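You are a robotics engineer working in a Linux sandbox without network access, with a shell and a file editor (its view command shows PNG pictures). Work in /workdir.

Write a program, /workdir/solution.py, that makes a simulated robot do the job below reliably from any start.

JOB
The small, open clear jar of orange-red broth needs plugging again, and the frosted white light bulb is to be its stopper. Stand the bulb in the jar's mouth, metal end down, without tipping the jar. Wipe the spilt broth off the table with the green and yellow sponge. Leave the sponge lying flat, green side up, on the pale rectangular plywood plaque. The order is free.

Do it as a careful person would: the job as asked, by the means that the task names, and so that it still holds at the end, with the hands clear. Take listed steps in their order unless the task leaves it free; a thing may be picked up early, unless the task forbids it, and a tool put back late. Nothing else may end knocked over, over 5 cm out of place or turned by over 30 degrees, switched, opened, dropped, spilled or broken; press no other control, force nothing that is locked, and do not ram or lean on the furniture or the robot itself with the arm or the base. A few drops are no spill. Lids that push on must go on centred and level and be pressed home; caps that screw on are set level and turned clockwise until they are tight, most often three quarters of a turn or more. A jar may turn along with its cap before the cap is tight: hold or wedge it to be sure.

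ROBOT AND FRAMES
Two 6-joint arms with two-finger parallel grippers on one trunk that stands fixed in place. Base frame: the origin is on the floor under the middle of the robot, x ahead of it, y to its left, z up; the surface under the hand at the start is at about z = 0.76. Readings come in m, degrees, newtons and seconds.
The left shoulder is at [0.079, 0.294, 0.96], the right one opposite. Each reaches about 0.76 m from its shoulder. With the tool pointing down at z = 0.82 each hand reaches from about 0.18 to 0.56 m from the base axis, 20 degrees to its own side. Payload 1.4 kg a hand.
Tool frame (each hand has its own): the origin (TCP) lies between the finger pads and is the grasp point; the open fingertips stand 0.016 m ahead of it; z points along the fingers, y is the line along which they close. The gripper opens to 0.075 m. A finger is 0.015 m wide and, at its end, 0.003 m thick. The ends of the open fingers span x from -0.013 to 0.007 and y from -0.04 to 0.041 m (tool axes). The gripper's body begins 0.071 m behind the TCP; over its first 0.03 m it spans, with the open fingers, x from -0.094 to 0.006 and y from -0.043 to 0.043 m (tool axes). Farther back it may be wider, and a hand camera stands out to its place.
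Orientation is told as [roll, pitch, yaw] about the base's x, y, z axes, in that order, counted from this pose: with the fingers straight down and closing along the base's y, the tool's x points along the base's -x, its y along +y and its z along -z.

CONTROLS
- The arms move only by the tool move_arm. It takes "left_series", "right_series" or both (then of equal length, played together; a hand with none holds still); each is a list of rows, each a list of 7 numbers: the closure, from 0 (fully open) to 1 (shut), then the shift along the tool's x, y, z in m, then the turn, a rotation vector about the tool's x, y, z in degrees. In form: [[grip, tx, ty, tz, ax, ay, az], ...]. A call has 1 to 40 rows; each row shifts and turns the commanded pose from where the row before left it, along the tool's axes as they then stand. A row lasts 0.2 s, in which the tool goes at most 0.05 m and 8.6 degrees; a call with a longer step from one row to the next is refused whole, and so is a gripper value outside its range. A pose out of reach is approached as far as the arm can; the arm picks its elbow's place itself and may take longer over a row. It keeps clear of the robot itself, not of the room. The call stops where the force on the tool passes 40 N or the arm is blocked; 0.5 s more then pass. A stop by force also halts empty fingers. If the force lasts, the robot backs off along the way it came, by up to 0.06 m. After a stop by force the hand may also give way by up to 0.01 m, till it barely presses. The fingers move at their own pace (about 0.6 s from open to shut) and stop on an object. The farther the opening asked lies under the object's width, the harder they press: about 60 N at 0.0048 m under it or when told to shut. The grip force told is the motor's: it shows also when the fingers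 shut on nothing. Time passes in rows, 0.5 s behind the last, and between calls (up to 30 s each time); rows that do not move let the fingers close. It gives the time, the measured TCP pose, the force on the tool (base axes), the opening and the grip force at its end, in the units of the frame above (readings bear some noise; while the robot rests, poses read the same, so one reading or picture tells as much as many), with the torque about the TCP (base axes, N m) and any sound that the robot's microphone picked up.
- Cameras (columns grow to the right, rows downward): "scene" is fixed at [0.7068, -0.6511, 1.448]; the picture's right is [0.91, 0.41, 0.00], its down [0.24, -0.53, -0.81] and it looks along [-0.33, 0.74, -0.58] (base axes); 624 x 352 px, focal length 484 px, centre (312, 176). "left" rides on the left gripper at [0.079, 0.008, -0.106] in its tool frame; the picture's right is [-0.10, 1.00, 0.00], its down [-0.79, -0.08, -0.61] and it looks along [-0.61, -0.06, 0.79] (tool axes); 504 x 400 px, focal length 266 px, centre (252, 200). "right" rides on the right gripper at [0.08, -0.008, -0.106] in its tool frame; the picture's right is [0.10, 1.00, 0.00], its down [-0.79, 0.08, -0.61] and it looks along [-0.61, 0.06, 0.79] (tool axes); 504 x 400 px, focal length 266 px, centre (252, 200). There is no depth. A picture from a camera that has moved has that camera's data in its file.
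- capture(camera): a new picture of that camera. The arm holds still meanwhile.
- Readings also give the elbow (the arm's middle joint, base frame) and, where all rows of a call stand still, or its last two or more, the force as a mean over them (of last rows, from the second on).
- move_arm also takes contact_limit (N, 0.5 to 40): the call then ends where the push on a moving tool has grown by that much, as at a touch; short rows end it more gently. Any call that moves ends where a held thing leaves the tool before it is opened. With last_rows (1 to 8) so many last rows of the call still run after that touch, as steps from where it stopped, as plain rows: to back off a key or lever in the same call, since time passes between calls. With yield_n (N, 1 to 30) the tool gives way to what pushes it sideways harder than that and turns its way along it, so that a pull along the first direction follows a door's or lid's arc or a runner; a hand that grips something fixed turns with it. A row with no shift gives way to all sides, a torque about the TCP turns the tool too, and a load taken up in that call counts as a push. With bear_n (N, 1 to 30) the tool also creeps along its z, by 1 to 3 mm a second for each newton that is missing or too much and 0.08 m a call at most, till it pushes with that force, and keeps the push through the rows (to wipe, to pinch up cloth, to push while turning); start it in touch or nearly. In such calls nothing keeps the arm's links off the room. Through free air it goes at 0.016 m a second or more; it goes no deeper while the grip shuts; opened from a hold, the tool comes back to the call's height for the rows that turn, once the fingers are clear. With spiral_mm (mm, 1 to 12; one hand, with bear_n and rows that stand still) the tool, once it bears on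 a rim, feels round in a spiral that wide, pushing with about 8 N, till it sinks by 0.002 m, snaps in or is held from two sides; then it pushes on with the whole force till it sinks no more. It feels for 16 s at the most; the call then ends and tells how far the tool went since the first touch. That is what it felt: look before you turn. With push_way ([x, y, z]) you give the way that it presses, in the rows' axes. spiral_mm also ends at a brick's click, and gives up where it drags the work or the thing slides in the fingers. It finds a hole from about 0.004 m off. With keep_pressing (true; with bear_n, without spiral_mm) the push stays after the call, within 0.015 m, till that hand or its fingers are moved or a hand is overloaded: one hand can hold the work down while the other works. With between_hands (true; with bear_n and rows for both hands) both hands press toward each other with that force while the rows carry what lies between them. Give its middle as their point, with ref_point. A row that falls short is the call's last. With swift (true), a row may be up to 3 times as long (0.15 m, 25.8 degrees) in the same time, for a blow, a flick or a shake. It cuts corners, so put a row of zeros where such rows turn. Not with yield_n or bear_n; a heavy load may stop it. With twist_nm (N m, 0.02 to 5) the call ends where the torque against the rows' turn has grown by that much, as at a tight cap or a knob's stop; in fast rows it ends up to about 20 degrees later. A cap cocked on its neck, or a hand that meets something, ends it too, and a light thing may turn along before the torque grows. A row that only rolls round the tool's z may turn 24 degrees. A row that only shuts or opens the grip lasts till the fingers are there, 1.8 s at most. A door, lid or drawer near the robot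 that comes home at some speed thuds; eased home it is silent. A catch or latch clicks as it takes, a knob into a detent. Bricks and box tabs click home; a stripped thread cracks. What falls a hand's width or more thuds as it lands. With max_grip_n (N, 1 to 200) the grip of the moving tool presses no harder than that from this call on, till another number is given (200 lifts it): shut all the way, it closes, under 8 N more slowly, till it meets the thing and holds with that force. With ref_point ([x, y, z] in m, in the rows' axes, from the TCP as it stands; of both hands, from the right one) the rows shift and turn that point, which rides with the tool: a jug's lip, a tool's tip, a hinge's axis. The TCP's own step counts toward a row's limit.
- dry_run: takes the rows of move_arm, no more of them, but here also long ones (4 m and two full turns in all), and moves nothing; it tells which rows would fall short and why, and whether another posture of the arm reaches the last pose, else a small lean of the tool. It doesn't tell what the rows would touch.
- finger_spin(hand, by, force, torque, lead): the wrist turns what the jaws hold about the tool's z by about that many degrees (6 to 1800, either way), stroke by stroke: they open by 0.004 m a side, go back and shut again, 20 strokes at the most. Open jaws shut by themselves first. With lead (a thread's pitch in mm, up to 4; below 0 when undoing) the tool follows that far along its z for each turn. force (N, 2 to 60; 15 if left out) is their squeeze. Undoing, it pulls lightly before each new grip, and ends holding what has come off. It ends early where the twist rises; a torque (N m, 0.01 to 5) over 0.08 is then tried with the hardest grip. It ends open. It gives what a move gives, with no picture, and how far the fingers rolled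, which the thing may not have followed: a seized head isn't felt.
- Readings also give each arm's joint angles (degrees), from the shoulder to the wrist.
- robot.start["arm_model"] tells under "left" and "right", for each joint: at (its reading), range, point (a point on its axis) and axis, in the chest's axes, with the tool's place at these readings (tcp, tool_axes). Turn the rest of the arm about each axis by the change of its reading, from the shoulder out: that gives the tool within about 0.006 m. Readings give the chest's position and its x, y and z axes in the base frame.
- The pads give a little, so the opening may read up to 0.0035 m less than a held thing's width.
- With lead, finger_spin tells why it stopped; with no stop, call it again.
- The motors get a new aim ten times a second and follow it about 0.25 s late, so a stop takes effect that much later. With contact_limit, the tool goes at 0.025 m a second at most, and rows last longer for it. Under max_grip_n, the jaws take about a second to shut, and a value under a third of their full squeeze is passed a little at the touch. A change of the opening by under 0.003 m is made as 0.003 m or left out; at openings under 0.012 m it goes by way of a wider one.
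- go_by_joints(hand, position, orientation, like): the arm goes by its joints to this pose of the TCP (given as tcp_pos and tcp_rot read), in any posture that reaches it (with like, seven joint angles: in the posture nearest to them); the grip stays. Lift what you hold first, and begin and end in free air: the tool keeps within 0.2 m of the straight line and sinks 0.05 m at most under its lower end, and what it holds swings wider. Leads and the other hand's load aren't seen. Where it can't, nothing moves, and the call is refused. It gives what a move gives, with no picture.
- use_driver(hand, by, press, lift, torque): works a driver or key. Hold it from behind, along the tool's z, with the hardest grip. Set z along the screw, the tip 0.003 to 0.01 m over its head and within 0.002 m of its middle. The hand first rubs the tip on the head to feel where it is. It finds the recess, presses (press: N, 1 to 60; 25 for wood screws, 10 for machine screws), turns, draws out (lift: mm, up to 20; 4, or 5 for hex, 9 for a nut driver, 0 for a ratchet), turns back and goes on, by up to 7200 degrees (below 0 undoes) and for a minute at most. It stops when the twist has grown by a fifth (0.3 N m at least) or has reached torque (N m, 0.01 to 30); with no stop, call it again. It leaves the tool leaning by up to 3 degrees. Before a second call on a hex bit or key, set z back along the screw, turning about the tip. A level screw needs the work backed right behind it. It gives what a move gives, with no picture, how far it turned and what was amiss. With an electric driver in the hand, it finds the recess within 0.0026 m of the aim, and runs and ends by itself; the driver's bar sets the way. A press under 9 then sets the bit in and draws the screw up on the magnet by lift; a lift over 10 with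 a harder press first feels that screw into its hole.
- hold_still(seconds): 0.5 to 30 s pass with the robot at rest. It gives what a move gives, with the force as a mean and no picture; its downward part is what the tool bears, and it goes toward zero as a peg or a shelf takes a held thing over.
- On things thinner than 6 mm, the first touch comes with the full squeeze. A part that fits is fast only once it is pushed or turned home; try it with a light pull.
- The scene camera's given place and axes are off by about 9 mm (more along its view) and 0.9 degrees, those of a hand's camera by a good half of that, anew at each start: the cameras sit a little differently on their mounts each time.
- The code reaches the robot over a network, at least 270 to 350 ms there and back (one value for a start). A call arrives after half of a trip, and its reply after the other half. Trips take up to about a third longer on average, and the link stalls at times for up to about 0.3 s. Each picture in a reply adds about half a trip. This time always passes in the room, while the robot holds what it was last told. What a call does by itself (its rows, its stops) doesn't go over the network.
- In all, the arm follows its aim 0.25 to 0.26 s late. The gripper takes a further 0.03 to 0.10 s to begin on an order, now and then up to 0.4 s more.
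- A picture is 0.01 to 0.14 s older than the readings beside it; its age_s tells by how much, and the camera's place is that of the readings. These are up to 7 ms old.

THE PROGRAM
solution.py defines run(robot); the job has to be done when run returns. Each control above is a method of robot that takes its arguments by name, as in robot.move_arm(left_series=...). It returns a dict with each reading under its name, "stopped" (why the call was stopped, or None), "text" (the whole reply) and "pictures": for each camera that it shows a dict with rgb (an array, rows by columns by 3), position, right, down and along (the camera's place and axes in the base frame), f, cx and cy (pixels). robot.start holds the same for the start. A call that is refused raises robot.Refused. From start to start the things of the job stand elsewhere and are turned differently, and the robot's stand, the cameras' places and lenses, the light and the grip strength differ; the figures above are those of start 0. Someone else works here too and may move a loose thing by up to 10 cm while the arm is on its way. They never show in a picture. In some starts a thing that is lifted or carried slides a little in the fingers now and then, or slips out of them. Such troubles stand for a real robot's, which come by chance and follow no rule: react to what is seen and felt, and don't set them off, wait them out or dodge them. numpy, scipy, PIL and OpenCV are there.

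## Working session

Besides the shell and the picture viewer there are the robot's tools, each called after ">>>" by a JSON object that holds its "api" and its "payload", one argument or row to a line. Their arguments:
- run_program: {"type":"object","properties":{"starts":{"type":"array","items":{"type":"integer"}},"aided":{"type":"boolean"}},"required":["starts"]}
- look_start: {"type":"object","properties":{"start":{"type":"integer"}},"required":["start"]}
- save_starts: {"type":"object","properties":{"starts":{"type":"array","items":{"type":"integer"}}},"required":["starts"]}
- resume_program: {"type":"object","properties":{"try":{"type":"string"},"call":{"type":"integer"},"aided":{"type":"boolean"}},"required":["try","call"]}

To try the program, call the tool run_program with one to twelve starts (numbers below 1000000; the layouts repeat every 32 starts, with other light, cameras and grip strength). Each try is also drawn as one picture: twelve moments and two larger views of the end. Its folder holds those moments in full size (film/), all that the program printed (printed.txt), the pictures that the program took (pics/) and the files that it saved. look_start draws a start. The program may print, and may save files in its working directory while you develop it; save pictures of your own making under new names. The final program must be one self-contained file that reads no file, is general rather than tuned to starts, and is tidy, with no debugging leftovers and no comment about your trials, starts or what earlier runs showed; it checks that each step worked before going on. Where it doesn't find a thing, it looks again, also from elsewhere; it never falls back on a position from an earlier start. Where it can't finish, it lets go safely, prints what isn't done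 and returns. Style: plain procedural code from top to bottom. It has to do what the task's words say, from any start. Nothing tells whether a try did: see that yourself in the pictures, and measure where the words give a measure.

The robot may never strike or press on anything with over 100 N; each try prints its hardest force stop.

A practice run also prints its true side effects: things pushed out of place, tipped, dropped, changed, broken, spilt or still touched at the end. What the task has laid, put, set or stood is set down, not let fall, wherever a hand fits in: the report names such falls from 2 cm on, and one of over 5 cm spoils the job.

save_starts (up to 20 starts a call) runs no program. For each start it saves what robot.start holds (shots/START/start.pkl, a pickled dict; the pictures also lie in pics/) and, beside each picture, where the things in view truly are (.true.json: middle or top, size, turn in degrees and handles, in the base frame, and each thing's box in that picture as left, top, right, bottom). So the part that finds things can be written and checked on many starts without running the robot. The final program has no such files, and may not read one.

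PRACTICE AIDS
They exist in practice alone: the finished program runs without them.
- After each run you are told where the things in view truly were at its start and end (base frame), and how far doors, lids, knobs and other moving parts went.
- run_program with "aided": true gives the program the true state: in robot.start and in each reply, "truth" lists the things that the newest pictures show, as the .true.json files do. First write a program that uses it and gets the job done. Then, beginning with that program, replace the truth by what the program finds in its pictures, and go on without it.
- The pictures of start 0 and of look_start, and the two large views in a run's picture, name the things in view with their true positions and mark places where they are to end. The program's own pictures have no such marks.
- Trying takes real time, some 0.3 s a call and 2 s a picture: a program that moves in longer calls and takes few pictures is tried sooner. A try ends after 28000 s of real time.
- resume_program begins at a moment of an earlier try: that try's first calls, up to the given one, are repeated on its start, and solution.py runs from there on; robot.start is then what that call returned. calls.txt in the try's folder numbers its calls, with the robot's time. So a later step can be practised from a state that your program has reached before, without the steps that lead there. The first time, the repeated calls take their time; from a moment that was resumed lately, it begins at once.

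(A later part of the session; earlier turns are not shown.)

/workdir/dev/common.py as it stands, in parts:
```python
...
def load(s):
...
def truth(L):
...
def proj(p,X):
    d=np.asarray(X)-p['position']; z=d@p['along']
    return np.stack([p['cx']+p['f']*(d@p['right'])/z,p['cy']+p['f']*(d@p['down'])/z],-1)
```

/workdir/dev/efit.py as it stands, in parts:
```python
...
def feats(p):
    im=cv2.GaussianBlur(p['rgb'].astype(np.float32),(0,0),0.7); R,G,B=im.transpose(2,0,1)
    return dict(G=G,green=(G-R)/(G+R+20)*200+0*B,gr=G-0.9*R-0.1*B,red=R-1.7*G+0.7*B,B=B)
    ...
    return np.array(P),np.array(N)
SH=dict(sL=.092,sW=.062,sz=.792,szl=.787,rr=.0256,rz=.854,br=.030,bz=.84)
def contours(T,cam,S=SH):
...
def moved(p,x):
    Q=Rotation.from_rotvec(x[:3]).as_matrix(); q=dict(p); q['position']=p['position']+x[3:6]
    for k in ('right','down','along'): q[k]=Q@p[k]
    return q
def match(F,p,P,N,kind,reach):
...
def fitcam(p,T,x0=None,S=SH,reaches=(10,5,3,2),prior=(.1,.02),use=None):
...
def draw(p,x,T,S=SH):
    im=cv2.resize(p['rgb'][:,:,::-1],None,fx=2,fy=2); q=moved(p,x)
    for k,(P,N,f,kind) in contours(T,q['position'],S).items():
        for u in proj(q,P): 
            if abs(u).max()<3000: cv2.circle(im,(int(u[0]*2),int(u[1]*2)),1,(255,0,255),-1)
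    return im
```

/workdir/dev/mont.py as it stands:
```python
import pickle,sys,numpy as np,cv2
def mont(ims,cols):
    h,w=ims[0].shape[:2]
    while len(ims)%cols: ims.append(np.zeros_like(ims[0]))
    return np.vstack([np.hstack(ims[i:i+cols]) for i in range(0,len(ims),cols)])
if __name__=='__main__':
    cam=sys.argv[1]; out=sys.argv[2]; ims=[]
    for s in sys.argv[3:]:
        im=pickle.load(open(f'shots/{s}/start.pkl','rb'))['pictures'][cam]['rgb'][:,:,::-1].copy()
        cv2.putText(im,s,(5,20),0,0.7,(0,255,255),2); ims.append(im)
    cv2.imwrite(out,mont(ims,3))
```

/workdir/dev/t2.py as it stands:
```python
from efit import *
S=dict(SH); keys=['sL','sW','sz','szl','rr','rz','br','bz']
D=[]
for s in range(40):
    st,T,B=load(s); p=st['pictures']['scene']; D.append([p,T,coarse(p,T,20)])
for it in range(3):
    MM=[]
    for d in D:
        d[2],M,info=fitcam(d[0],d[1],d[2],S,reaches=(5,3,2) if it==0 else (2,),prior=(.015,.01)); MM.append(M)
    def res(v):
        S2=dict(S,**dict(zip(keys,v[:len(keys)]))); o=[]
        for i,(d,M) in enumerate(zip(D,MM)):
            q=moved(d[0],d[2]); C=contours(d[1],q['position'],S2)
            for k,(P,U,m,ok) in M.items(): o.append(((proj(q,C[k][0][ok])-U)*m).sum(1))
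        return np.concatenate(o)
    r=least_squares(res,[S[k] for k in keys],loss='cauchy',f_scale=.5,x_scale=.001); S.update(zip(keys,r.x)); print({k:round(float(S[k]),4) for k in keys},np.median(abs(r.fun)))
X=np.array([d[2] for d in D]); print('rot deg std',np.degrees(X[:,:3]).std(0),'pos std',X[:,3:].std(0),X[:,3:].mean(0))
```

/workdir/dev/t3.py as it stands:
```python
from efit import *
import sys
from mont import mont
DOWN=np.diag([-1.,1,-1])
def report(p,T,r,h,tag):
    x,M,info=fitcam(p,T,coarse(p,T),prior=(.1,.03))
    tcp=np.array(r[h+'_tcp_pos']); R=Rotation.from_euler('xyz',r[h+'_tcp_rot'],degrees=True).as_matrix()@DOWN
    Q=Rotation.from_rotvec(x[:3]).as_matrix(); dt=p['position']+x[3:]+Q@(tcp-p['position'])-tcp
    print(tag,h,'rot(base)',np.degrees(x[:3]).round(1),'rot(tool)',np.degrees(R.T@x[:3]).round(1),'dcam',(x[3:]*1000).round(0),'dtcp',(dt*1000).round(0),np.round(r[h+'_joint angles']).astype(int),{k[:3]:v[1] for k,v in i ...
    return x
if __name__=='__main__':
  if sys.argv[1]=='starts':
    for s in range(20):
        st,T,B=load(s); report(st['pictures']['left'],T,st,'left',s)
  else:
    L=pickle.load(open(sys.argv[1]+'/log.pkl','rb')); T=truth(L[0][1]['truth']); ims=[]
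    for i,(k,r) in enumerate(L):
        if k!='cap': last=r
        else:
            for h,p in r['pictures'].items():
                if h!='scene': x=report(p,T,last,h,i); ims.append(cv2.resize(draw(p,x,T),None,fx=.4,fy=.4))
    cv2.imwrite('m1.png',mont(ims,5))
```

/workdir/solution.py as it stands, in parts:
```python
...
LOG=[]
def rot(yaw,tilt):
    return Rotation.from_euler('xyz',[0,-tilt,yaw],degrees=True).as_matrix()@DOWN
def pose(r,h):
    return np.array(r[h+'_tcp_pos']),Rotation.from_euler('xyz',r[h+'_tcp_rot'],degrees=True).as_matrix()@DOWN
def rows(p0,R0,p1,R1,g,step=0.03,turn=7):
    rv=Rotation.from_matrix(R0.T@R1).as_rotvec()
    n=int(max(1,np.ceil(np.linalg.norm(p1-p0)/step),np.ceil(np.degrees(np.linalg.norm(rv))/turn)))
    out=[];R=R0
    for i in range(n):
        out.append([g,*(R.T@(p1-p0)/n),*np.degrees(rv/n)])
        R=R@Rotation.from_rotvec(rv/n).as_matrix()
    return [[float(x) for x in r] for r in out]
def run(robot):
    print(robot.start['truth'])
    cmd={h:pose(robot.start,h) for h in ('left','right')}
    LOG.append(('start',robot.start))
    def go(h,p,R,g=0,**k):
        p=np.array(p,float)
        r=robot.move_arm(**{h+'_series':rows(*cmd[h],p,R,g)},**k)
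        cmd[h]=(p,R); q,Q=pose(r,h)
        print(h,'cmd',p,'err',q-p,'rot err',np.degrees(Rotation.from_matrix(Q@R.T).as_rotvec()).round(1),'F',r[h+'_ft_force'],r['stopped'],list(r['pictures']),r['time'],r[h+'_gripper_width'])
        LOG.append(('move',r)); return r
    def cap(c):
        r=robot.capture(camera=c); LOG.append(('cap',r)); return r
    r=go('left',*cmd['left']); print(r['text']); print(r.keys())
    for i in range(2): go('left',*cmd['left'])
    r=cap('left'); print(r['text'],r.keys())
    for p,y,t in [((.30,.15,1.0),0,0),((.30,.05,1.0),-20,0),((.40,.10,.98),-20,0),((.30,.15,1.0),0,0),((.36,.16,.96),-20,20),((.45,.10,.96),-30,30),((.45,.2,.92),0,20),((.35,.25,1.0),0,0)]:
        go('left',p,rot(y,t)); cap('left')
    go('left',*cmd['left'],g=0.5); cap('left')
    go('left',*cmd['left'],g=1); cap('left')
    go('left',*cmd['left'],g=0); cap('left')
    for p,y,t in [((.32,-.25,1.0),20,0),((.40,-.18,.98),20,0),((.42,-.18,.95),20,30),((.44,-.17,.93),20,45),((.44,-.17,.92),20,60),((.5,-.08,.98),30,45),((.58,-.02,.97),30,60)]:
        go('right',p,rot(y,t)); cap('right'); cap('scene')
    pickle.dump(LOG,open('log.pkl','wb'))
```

View /workdir/dev/m1.png

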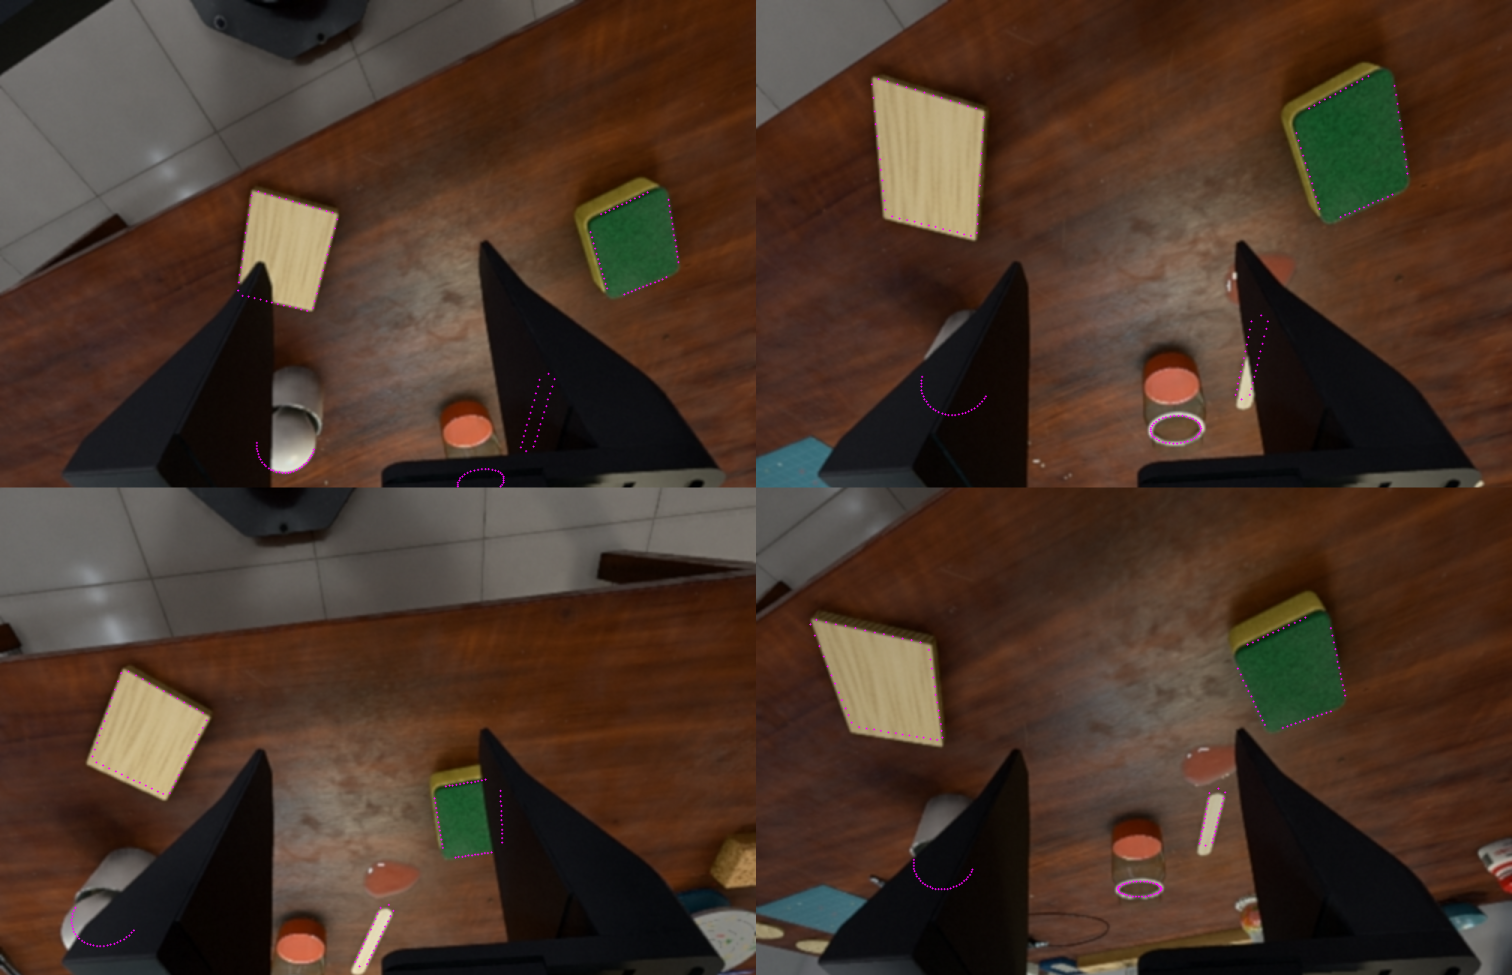

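```bash
cd /workdir/dev; cat > t4.py <<'E'
from t3 import *
L=pickle.load(open('../runs/003_start0/log.pkl','rb')); T=truth(L[0][1]['truth']); ims=[]
x0=np.array([.03,.065,.012,.01,.003,.003])
for i in (4,6,8,10,12,14,16,18,20):
    r=L[i][1]; p=r['pictures']['left']
    for use in (None,('plaque','sponge','stick','bulb')):
        x,M,info=fitcam(p,T,x0,use=use,reaches=(12,8,5,3,2),prior=(.1,.03))
        print(i,np.degrees(x[:3]).round(1),(x[3:]*1000).round(0),info)
    ims.append(draw(p,x,T)[:650])
cv2.imwrite('m1.png',cv2.resize(mont(ims[3:7],2),None,fx=.75,fy=.75,interpolation=cv2.INTER_AREA))
for s in range(0,12):
    st,T,B=load(s); print([ (c,st['pictures'][c]['f'],st['pictures'][c]['cx']) for c in st['pictures']])
E
python3 t4.py
```

```text
4 [1.6 4.  0.7] [10.  3.  3.] {'plaque': (33, 0.21), 'stick': (28, 0.26), 'sponge': (48, 0.29)}
4 [1.6 4.  0.7] [10.  3.  3.] {'plaque': (33, 0.21), 'stick': (28, 0.26), 'sponge': (48, 0.29)}
6 [2.6 3.9 0.9] [12.  3.  4.] {'plaque': (48, 0.22), 'stick': (28, 0.26), 'sponge': (36, 0.24), 'bulb': (17, 0.24)}
6 [2.6 3.9 0.9] [12.  3.  4.] {'plaque': (48, 0.21), 'stick': (28, 0.26), 'sponge': (36, 0.24), 'bulb': (17, 0.24)}
8 [3.7 3.2 0.8] [15.  4.  2.] {'plaque': (42, 0.22), 'sponge': (48, 0.24), 'bulb': (19, 0.24)}
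8 [3.7 3.2 0.8] [15.  4.  2.] {'plaque': (42, 0.22), 'sponge': (48, 0.24), 'bulb': (19, 0.24)}
10 [0.9 1.2 0.4] [ 1. 15. -2.] {'plaque': (36, 0.38), 'sponge': (48, 0.39), 'rim': (40, 0.36)}
10 [2.4 3.3 0.6] [11.  5.  1.] {'plaque': (48, 0.23), 'stick': (14, 0.52), 'sponge': (48, 0.27)}
12 [-0.2  2.1 -0.5] [ 4. 25. -6.] {'plaque': (34, 0.38), 'stick': (24, 0.48), 'sponge': (35, 0.26), 'rim': (40, 0.47)}
12 [2.7 3.8 0.5] [11.  4.  3.] {'plaque': (48, 0.25), 'stick': (28, 0.28), 'sponge': (35, 0.24)}
14 [-0.3  2.1 -0.6] [  4.  21. -11.] {'plaque': (30, 0.3), 'stick': (22, 0.5), 'sponge': (48, 0.28), 'rim': (40, 0.46)}
14 [2.4 4.1 0.5] [8. 4. 1.] {'plaque': (48, 0.22), 'stick': (28, 0.36), 'sponge': (48, 0.32)}
16 [1.2 3.6 0.3] [17.  9. -0.] {'stick': (22, 0.4), 'rim': (40, 0.17)}
16 [3.  4.5 0.8] [10.  5.  3.] {'plaque': (27, 0.25), 'stick': (27, 0.28), 'bulb': (17, 0.25)}
18 [ 2.1  3.2 -0. ] [ 7.  3. -8.] {'stick': (28, 0.37), 'sponge': (48, 0.25)}
18 [ 2.1  3.2 -0. ] [ 7.  3. -8.] {'stick': (28, 0.37), 'sponge': (48, 0.25)}
20 [1.1 4.1 0.6] [11. -0.  4.] {'plaque': (29, 0.21), 'stick': (28, 0.27), 'sponge': (48, 0.25)}
20 [1.1 4.1 0.6] [11. -0.  4.] {'plaque': (29, 0.21), 'stick': (28, 0.27), 'sponge': (48, 0.25)}
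[('scene', 483.6, 312.0), ('right', 266.4, 252.0), ('left', 266.4, 252.0)]
[('scene', 411.7, 312.0), ('right', 266.4, 252.0), ('left', 266.4, 252.0)]
[('scene', 470.1, 312.0), ('right', 266.4, 252.0), ('left', 266.4, 252.0)]
[('scene', 483.6, 312.0), ('right', 266.4, 252.0), ('left', 266.4, 252.0)]
[('scene', 483.6, 312.0), ('right', 266.4, 252.0), ('left', 266.4, 252.0)]
[('scene', 483.6, 312.0), ('right', 266.4, 252.0), ('left', 266.4, 252.0)]
[('scene', 482.8, 312.0), ('right', 266.4, 252.0), ('left', 266.4, 252.0)]
[('scene', 483.6, 312.0), ('right', 266.4, 252.0), ('left', 266.4, 252.0)]
[('scene', 461.1, 312.0), ('right', 266.4, 252.0), ('left', 266.4, 252.0)]
[('scene', 446.7, 312.0), ('right', 266.4, 252.0), ('left', 266.4, 252.0)]
[('scene', 483.6, 312.0), ('right', 266.4, 252.0), ('left', 266.4, 252.0)]
[('scene', 483.6, 312.0), ('right', 266.4, 252.0), ('left', 266.4, 252.0)]
```

```bash
cd /workdir/dev; cat > t4.py <<'E'
from t3 import *
L=pickle.load(open('../runs/003_start0/log.pkl','rb')); T=truth(L[0][1]['truth']); ims=[]
for i in (10,12,14,16,28,31,34):
    r=L[i][1]; (h,p),=r['pictures'].items()
    x0=np.array([.04,.065,.012,.01,.003,.003]) if h=='left' else np.array([.03,0,.045,.004,-.002,-.008])
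    x,M,info=fitcam(p,T,x0,use=('plaque','sponge','stick','bulb'),reaches=(12,8,5,3,2),prior=(.1,.03))
    print(i,np.degrees(x[:3]).round(1),(x[3:]*1000).round(0),info,truth(r['truth']).get('jar'))
    q=moved(p,x); u=proj(q,T['jar'][:3]).astype(int); im=np.pad(p['rgb'][:,:,::-1],((60,60),(60,60),(0,0)))[u[1]+15:u[1]+105,u[0]+20:u[0]+100]
    im=cv2.resize(im,None,fx=5,fy=5,interpolation=cv2.INTER_CUBIC)
    a=np.linspace(0,6.28,30); N=np.stack([np.cos(a),np.sin(a),0*a],1)
    for z,rr,c in [(.854,.0256,(255,0,255)),(.76,.033,(255,255,0))]:
        for w in proj(q,np.r_[T['jar'][:2],z]+N*rr): cv2.circle(im,tuple(((w-u+[40,45])*5).astype(int).tolist()),1,c,-1)
    ims.append(im)
cv2.imwrite('m1.png',mont(ims,4))
E
python3 t4.py
```

```text
10 [2.4 3.3 0.6] [11.  6.  1.] {'plaque': (48, 0.25), 'stick': (14, 0.53), 'sponge': (48, 0.26)} [ 0.673  0.026  0.809 81.   ]
12 [2.7 3.8 0.5] [11.  4.  3.] {'plaque': (48, 0.25), 'stick': (28, 0.27), 'sponge': (35, 0.25)} [ 0.673  0.026  0.809 81.   ]
14 [2.4 4.1 0.5] [8. 4. 1.] {'plaque': (48, 0.22), 'stick': (28, 0.36), 'sponge': (48, 0.32)} [ 0.673  0.026  0.809 81.   ]
16 [3.  4.5 0.8] [9. 5. 3.] {'plaque': (27, 0.24), 'stick': (27, 0.28), 'bulb': (17, 0.22)} [ 0.673  0.026  0.809 81.   ]
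28 [ 2.5 -0.1  2.4] [  4.  -1. -10.] {'plaque': (45, 0.24), 'stick': (21, 0.51), 'sponge': (27, 0.23), 'bulb': (30, 0.24)} [ 0.673  0.026  0.809 81.   ]
31 [2.3 0.3 2.3] [ 4. -3. -9.] {'plaque': (48, 0.03), 'stick': (21, 0.45), 'sponge': (48, 0.25), 'bulb': (30, 0.26)} [ 0.673  0.026  0.809 81.   ]
34 [0.4 0.2 3.5] [ 7. -1. -5.] {'plaque': (22, 0.07), 'stick': (21, 0.45), 'sponge': (39, 0.48), 'bulb': (30, 0.2)} [ 0.673  0.026  0.809 81.   ]
```

View /workdir/dev/m1.png

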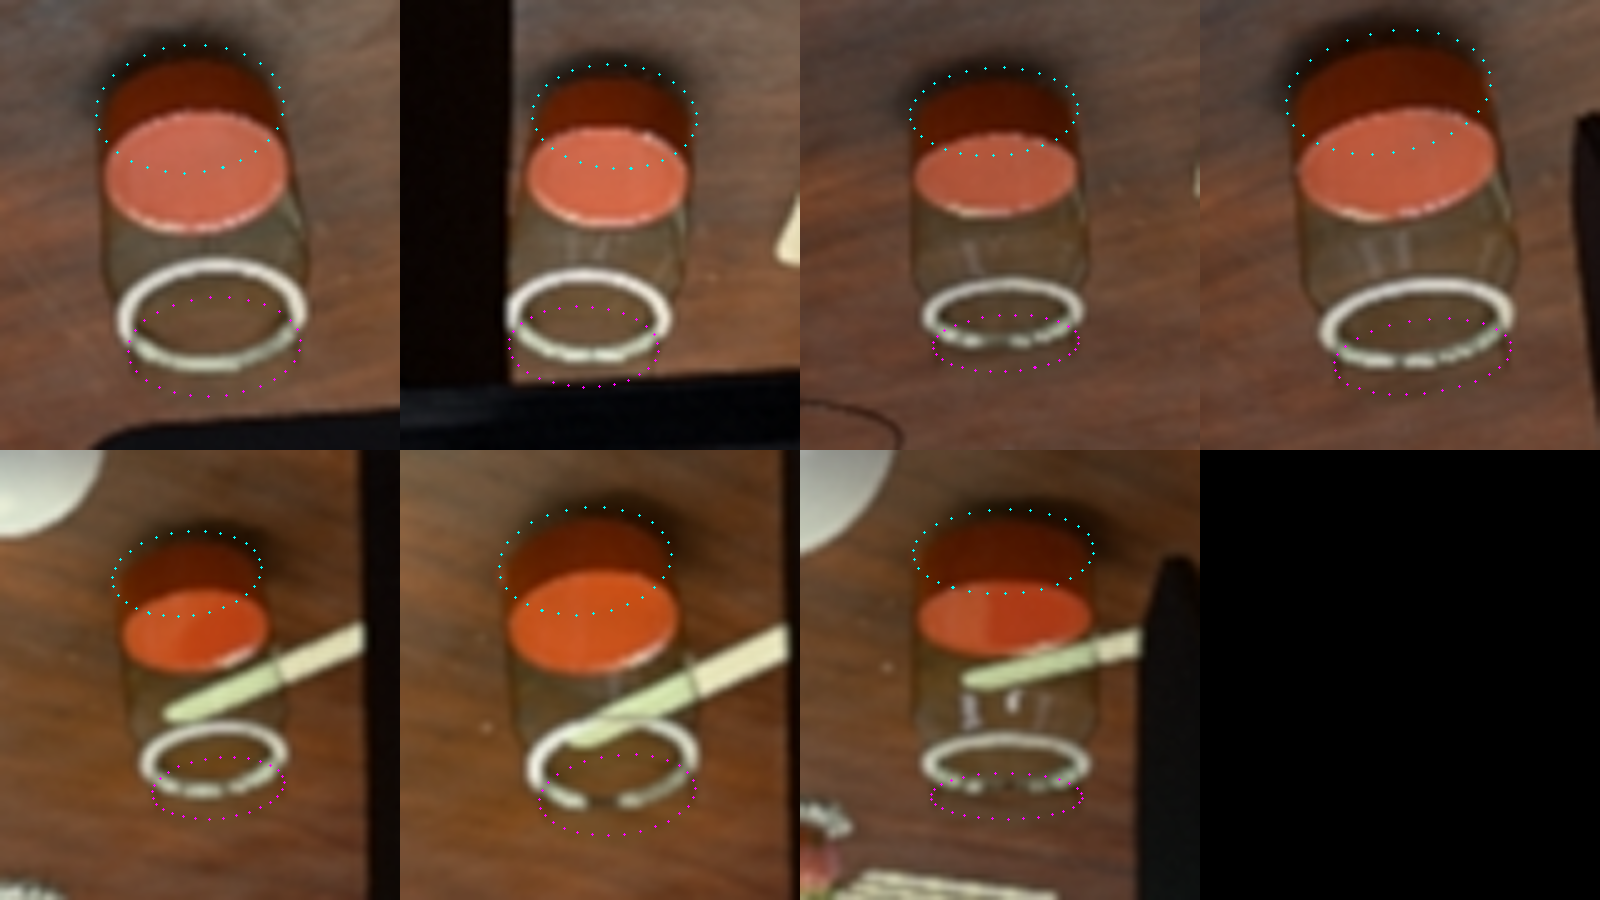

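```bash
cd /workdir/dev; sed -i 's/rr=.0256,rz=.854/rr=.029,rz=.843/' efit.py; python3 t2.py; cat > t4.py <<'E'
from t3 import *
L=pickle.load(open('../runs/003_start0/log.pkl','rb')); T=truth(L[0][1]['truth']); ims=[]
for i in (10,12,14,16,28,31,34):
    r=L[i][1]; (h,p),=r['pictures'].items()
    x0=np.array([.04,.065,.012,.01,.003,.003]) if h=='left' else np.array([.03,0,.045,.004,-.002,-.008])
    x,M,info=fitcam(p,T,x0,use=('plaque','sponge','stick','bulb'),reaches=(12,8,5,3,2),prior=(.1,.03))
    q=moved(p,x); F=feats(p); v=np.array([.029,.843,0])
    a=np.linspace(0,6.28,40); N=np.stack([np.cos(a),np.sin(a),0*a],1); side=np.cross(T['jar'][:3]-q['position'],[0,0,1]); side/=np.linalg.norm(side)
    P=lambda v:np.r_[T['jar'][:2],v[1]]+N*v[0]+side*v[2]
    for it in range(3):
        U,m,ok,_=match(F['G'],q,P(v),N,'ridge',3); v=least_squares(lambda v:((proj(q,P(v))-U)*m).sum(1)[ok],v,loss='cauchy',f_scale=.5).x
    print(v)
E
python3 t4.py; cd ..;  python3 - <<'E'
import cv2,numpy as np
a=cv2.imread('runs/003_start0/pics/051_right.png')[0:110,190:330]; b=cv2.imread('runs/003_start0/pics/048_right.png')[30:140,180:320]
cv2.imwrite('dev/m1.png',cv2.resize(np.hstack([a,b]),None,fx=5,fy=5,interpolation=cv2.INTER_CUBIC))
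E
```

```text
{'sL': 0.0933, 'sW': 0.0634, 'sz': 0.792, 'szl': 0.7874, 'rr': 0.0263, 'rz': 0.8419, 'br': 0.0303, 'bz': 0.8395} 0.21179404623259995
{'sL': 0.0937, 'sW': 0.0638, 'sz': 0.7919, 'szl': 0.7878, 'rr': 0.0261, 'rz': 0.842, 'br': 0.0303, 'bz': 0.8397} 0.1642827757959876
{'sL': 0.0938, 'sW': 0.0639, 'sz': 0.792, 'szl': 0.7879, 'rr': 0.0261, 'rz': 0.8421, 'br': 0.0304, 'bz': 0.8397} 0.21526893221217944
rot deg std [0.3975 0.4609 0.4954] pos std [0.0046 0.0068 0.0084] [ 0.0016  0.     -0.0034]
[ 0.0258  0.8431 -0.0004]
[ 0.0257  0.8427 -0.0002]
[0.0257 0.8428 0.0004]
[0.0257 0.8431 0.0004]
[0.0258 0.8426 0.0003]
[0.0258 0.8426 0.0001]
[ 0.0257  0.8422 -0.0001]
```

View /workdir/dev/m1.png

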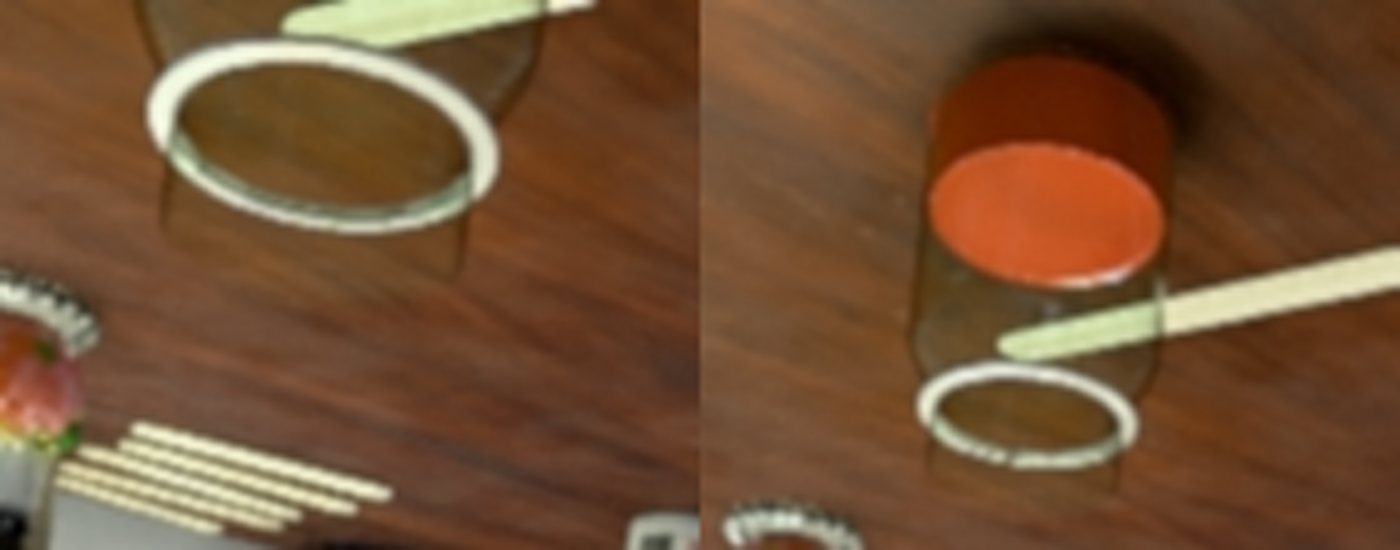

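```bash
cd /workdir; python3 - <<'E'
import re
s=open('solution.py').read()
i=s.index("def run(robot):")
s=s[:i]+'''def run(robot):
    cmd={h:pose(robot.start,h) for h in ('left','right')}
    LOG.append(('start',robot.start))
    T={t['name']:np.array(t['centre']) for t in robot.start['truth'] if 'centre' in t}
    def go(h,p,R,g=0,**k):
        p=np.array(p,float)
        r=robot.move_arm(**{h+'_series':rows(*cmd[h],p,R,g)+[[g,0,0,0,0,0,0]]},**k)
        q,Q=pose(r,h); cmd[h]=(q,Q)
        print(h,'cmd',p,'err',q-p,'rot err',np.degrees(Rotation.from_matrix(Q@R.T).as_rotvec()).round(1),'F',r[h+'_ft_force'],r['stopped'],r['time'])
        LOG.append(('move',r)); return r
    def cap(c):
        r=robot.capture(camera=c); LOG.append(('cap',r)); return r
    for p,y,t in [((.30,.15,.98),0,0),((.30,.05,.98),-30,10),((.28,.2,.90),-30,10),((.28,.2,.90),20,25),((.28,.2,.90),-70,25),((.36,.16,.96),-20,20),((.42,.12,.94),-30,30),((.30,.0,.93),-10,25),((.30,-.1,.95),-30,30),((.40,-.1,.98),-45,35),((.35,.25,.90),-40,30),((.30,.3,.96),-30,20),((.25,.35,.98),-30,10)]:
        go('left',p,rot(y,t)); cap('left')
    for p,y,t in [((.30,-.25,.98),20,0),((.30,-.25,.93),30,30),((.30,-.25,.93),60,30),((.30,-.2,.93),-10,30),((.32,-.25,.96),40,50),((.36,-.25,.92),40,60),((.30,-.1,.98),30,30),((.30,-.1,.98),10,45),((.42,-.1,.98),45,35),((.52,-.2,.98),70,40),((.55,-.2,.96),60,50),((.4,-.35,.98),50,30)]:
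        go('right',p,rot(y,t)); cap('right')
    cap('scene')
    pickle.dump(LOG,open('log.pkl','wb'))
'''
open('solution.py','w').write(s)
import pickle,cv2,numpy as np
ims=[]
for h in ['left','right']:
  row=[]
  for k in (3,5):
    im=pickle.load(open(f'shots/{k}/start.pkl','rb'))['pictures'][h]['rgb'][:,:,::-1]
    row.append(cv2.resize(np.clip(im[140:250,130:370]*1.8,0,255).astype(np.uint8),None,fx=3.5,fy=3.5,interpolation=cv2.INTER_CUBIC))
  ims.append(np.hstack(row))
cv2.imwrite('dev/m1.png',np.vstack(ims))
E
```

```text
(no output)
```

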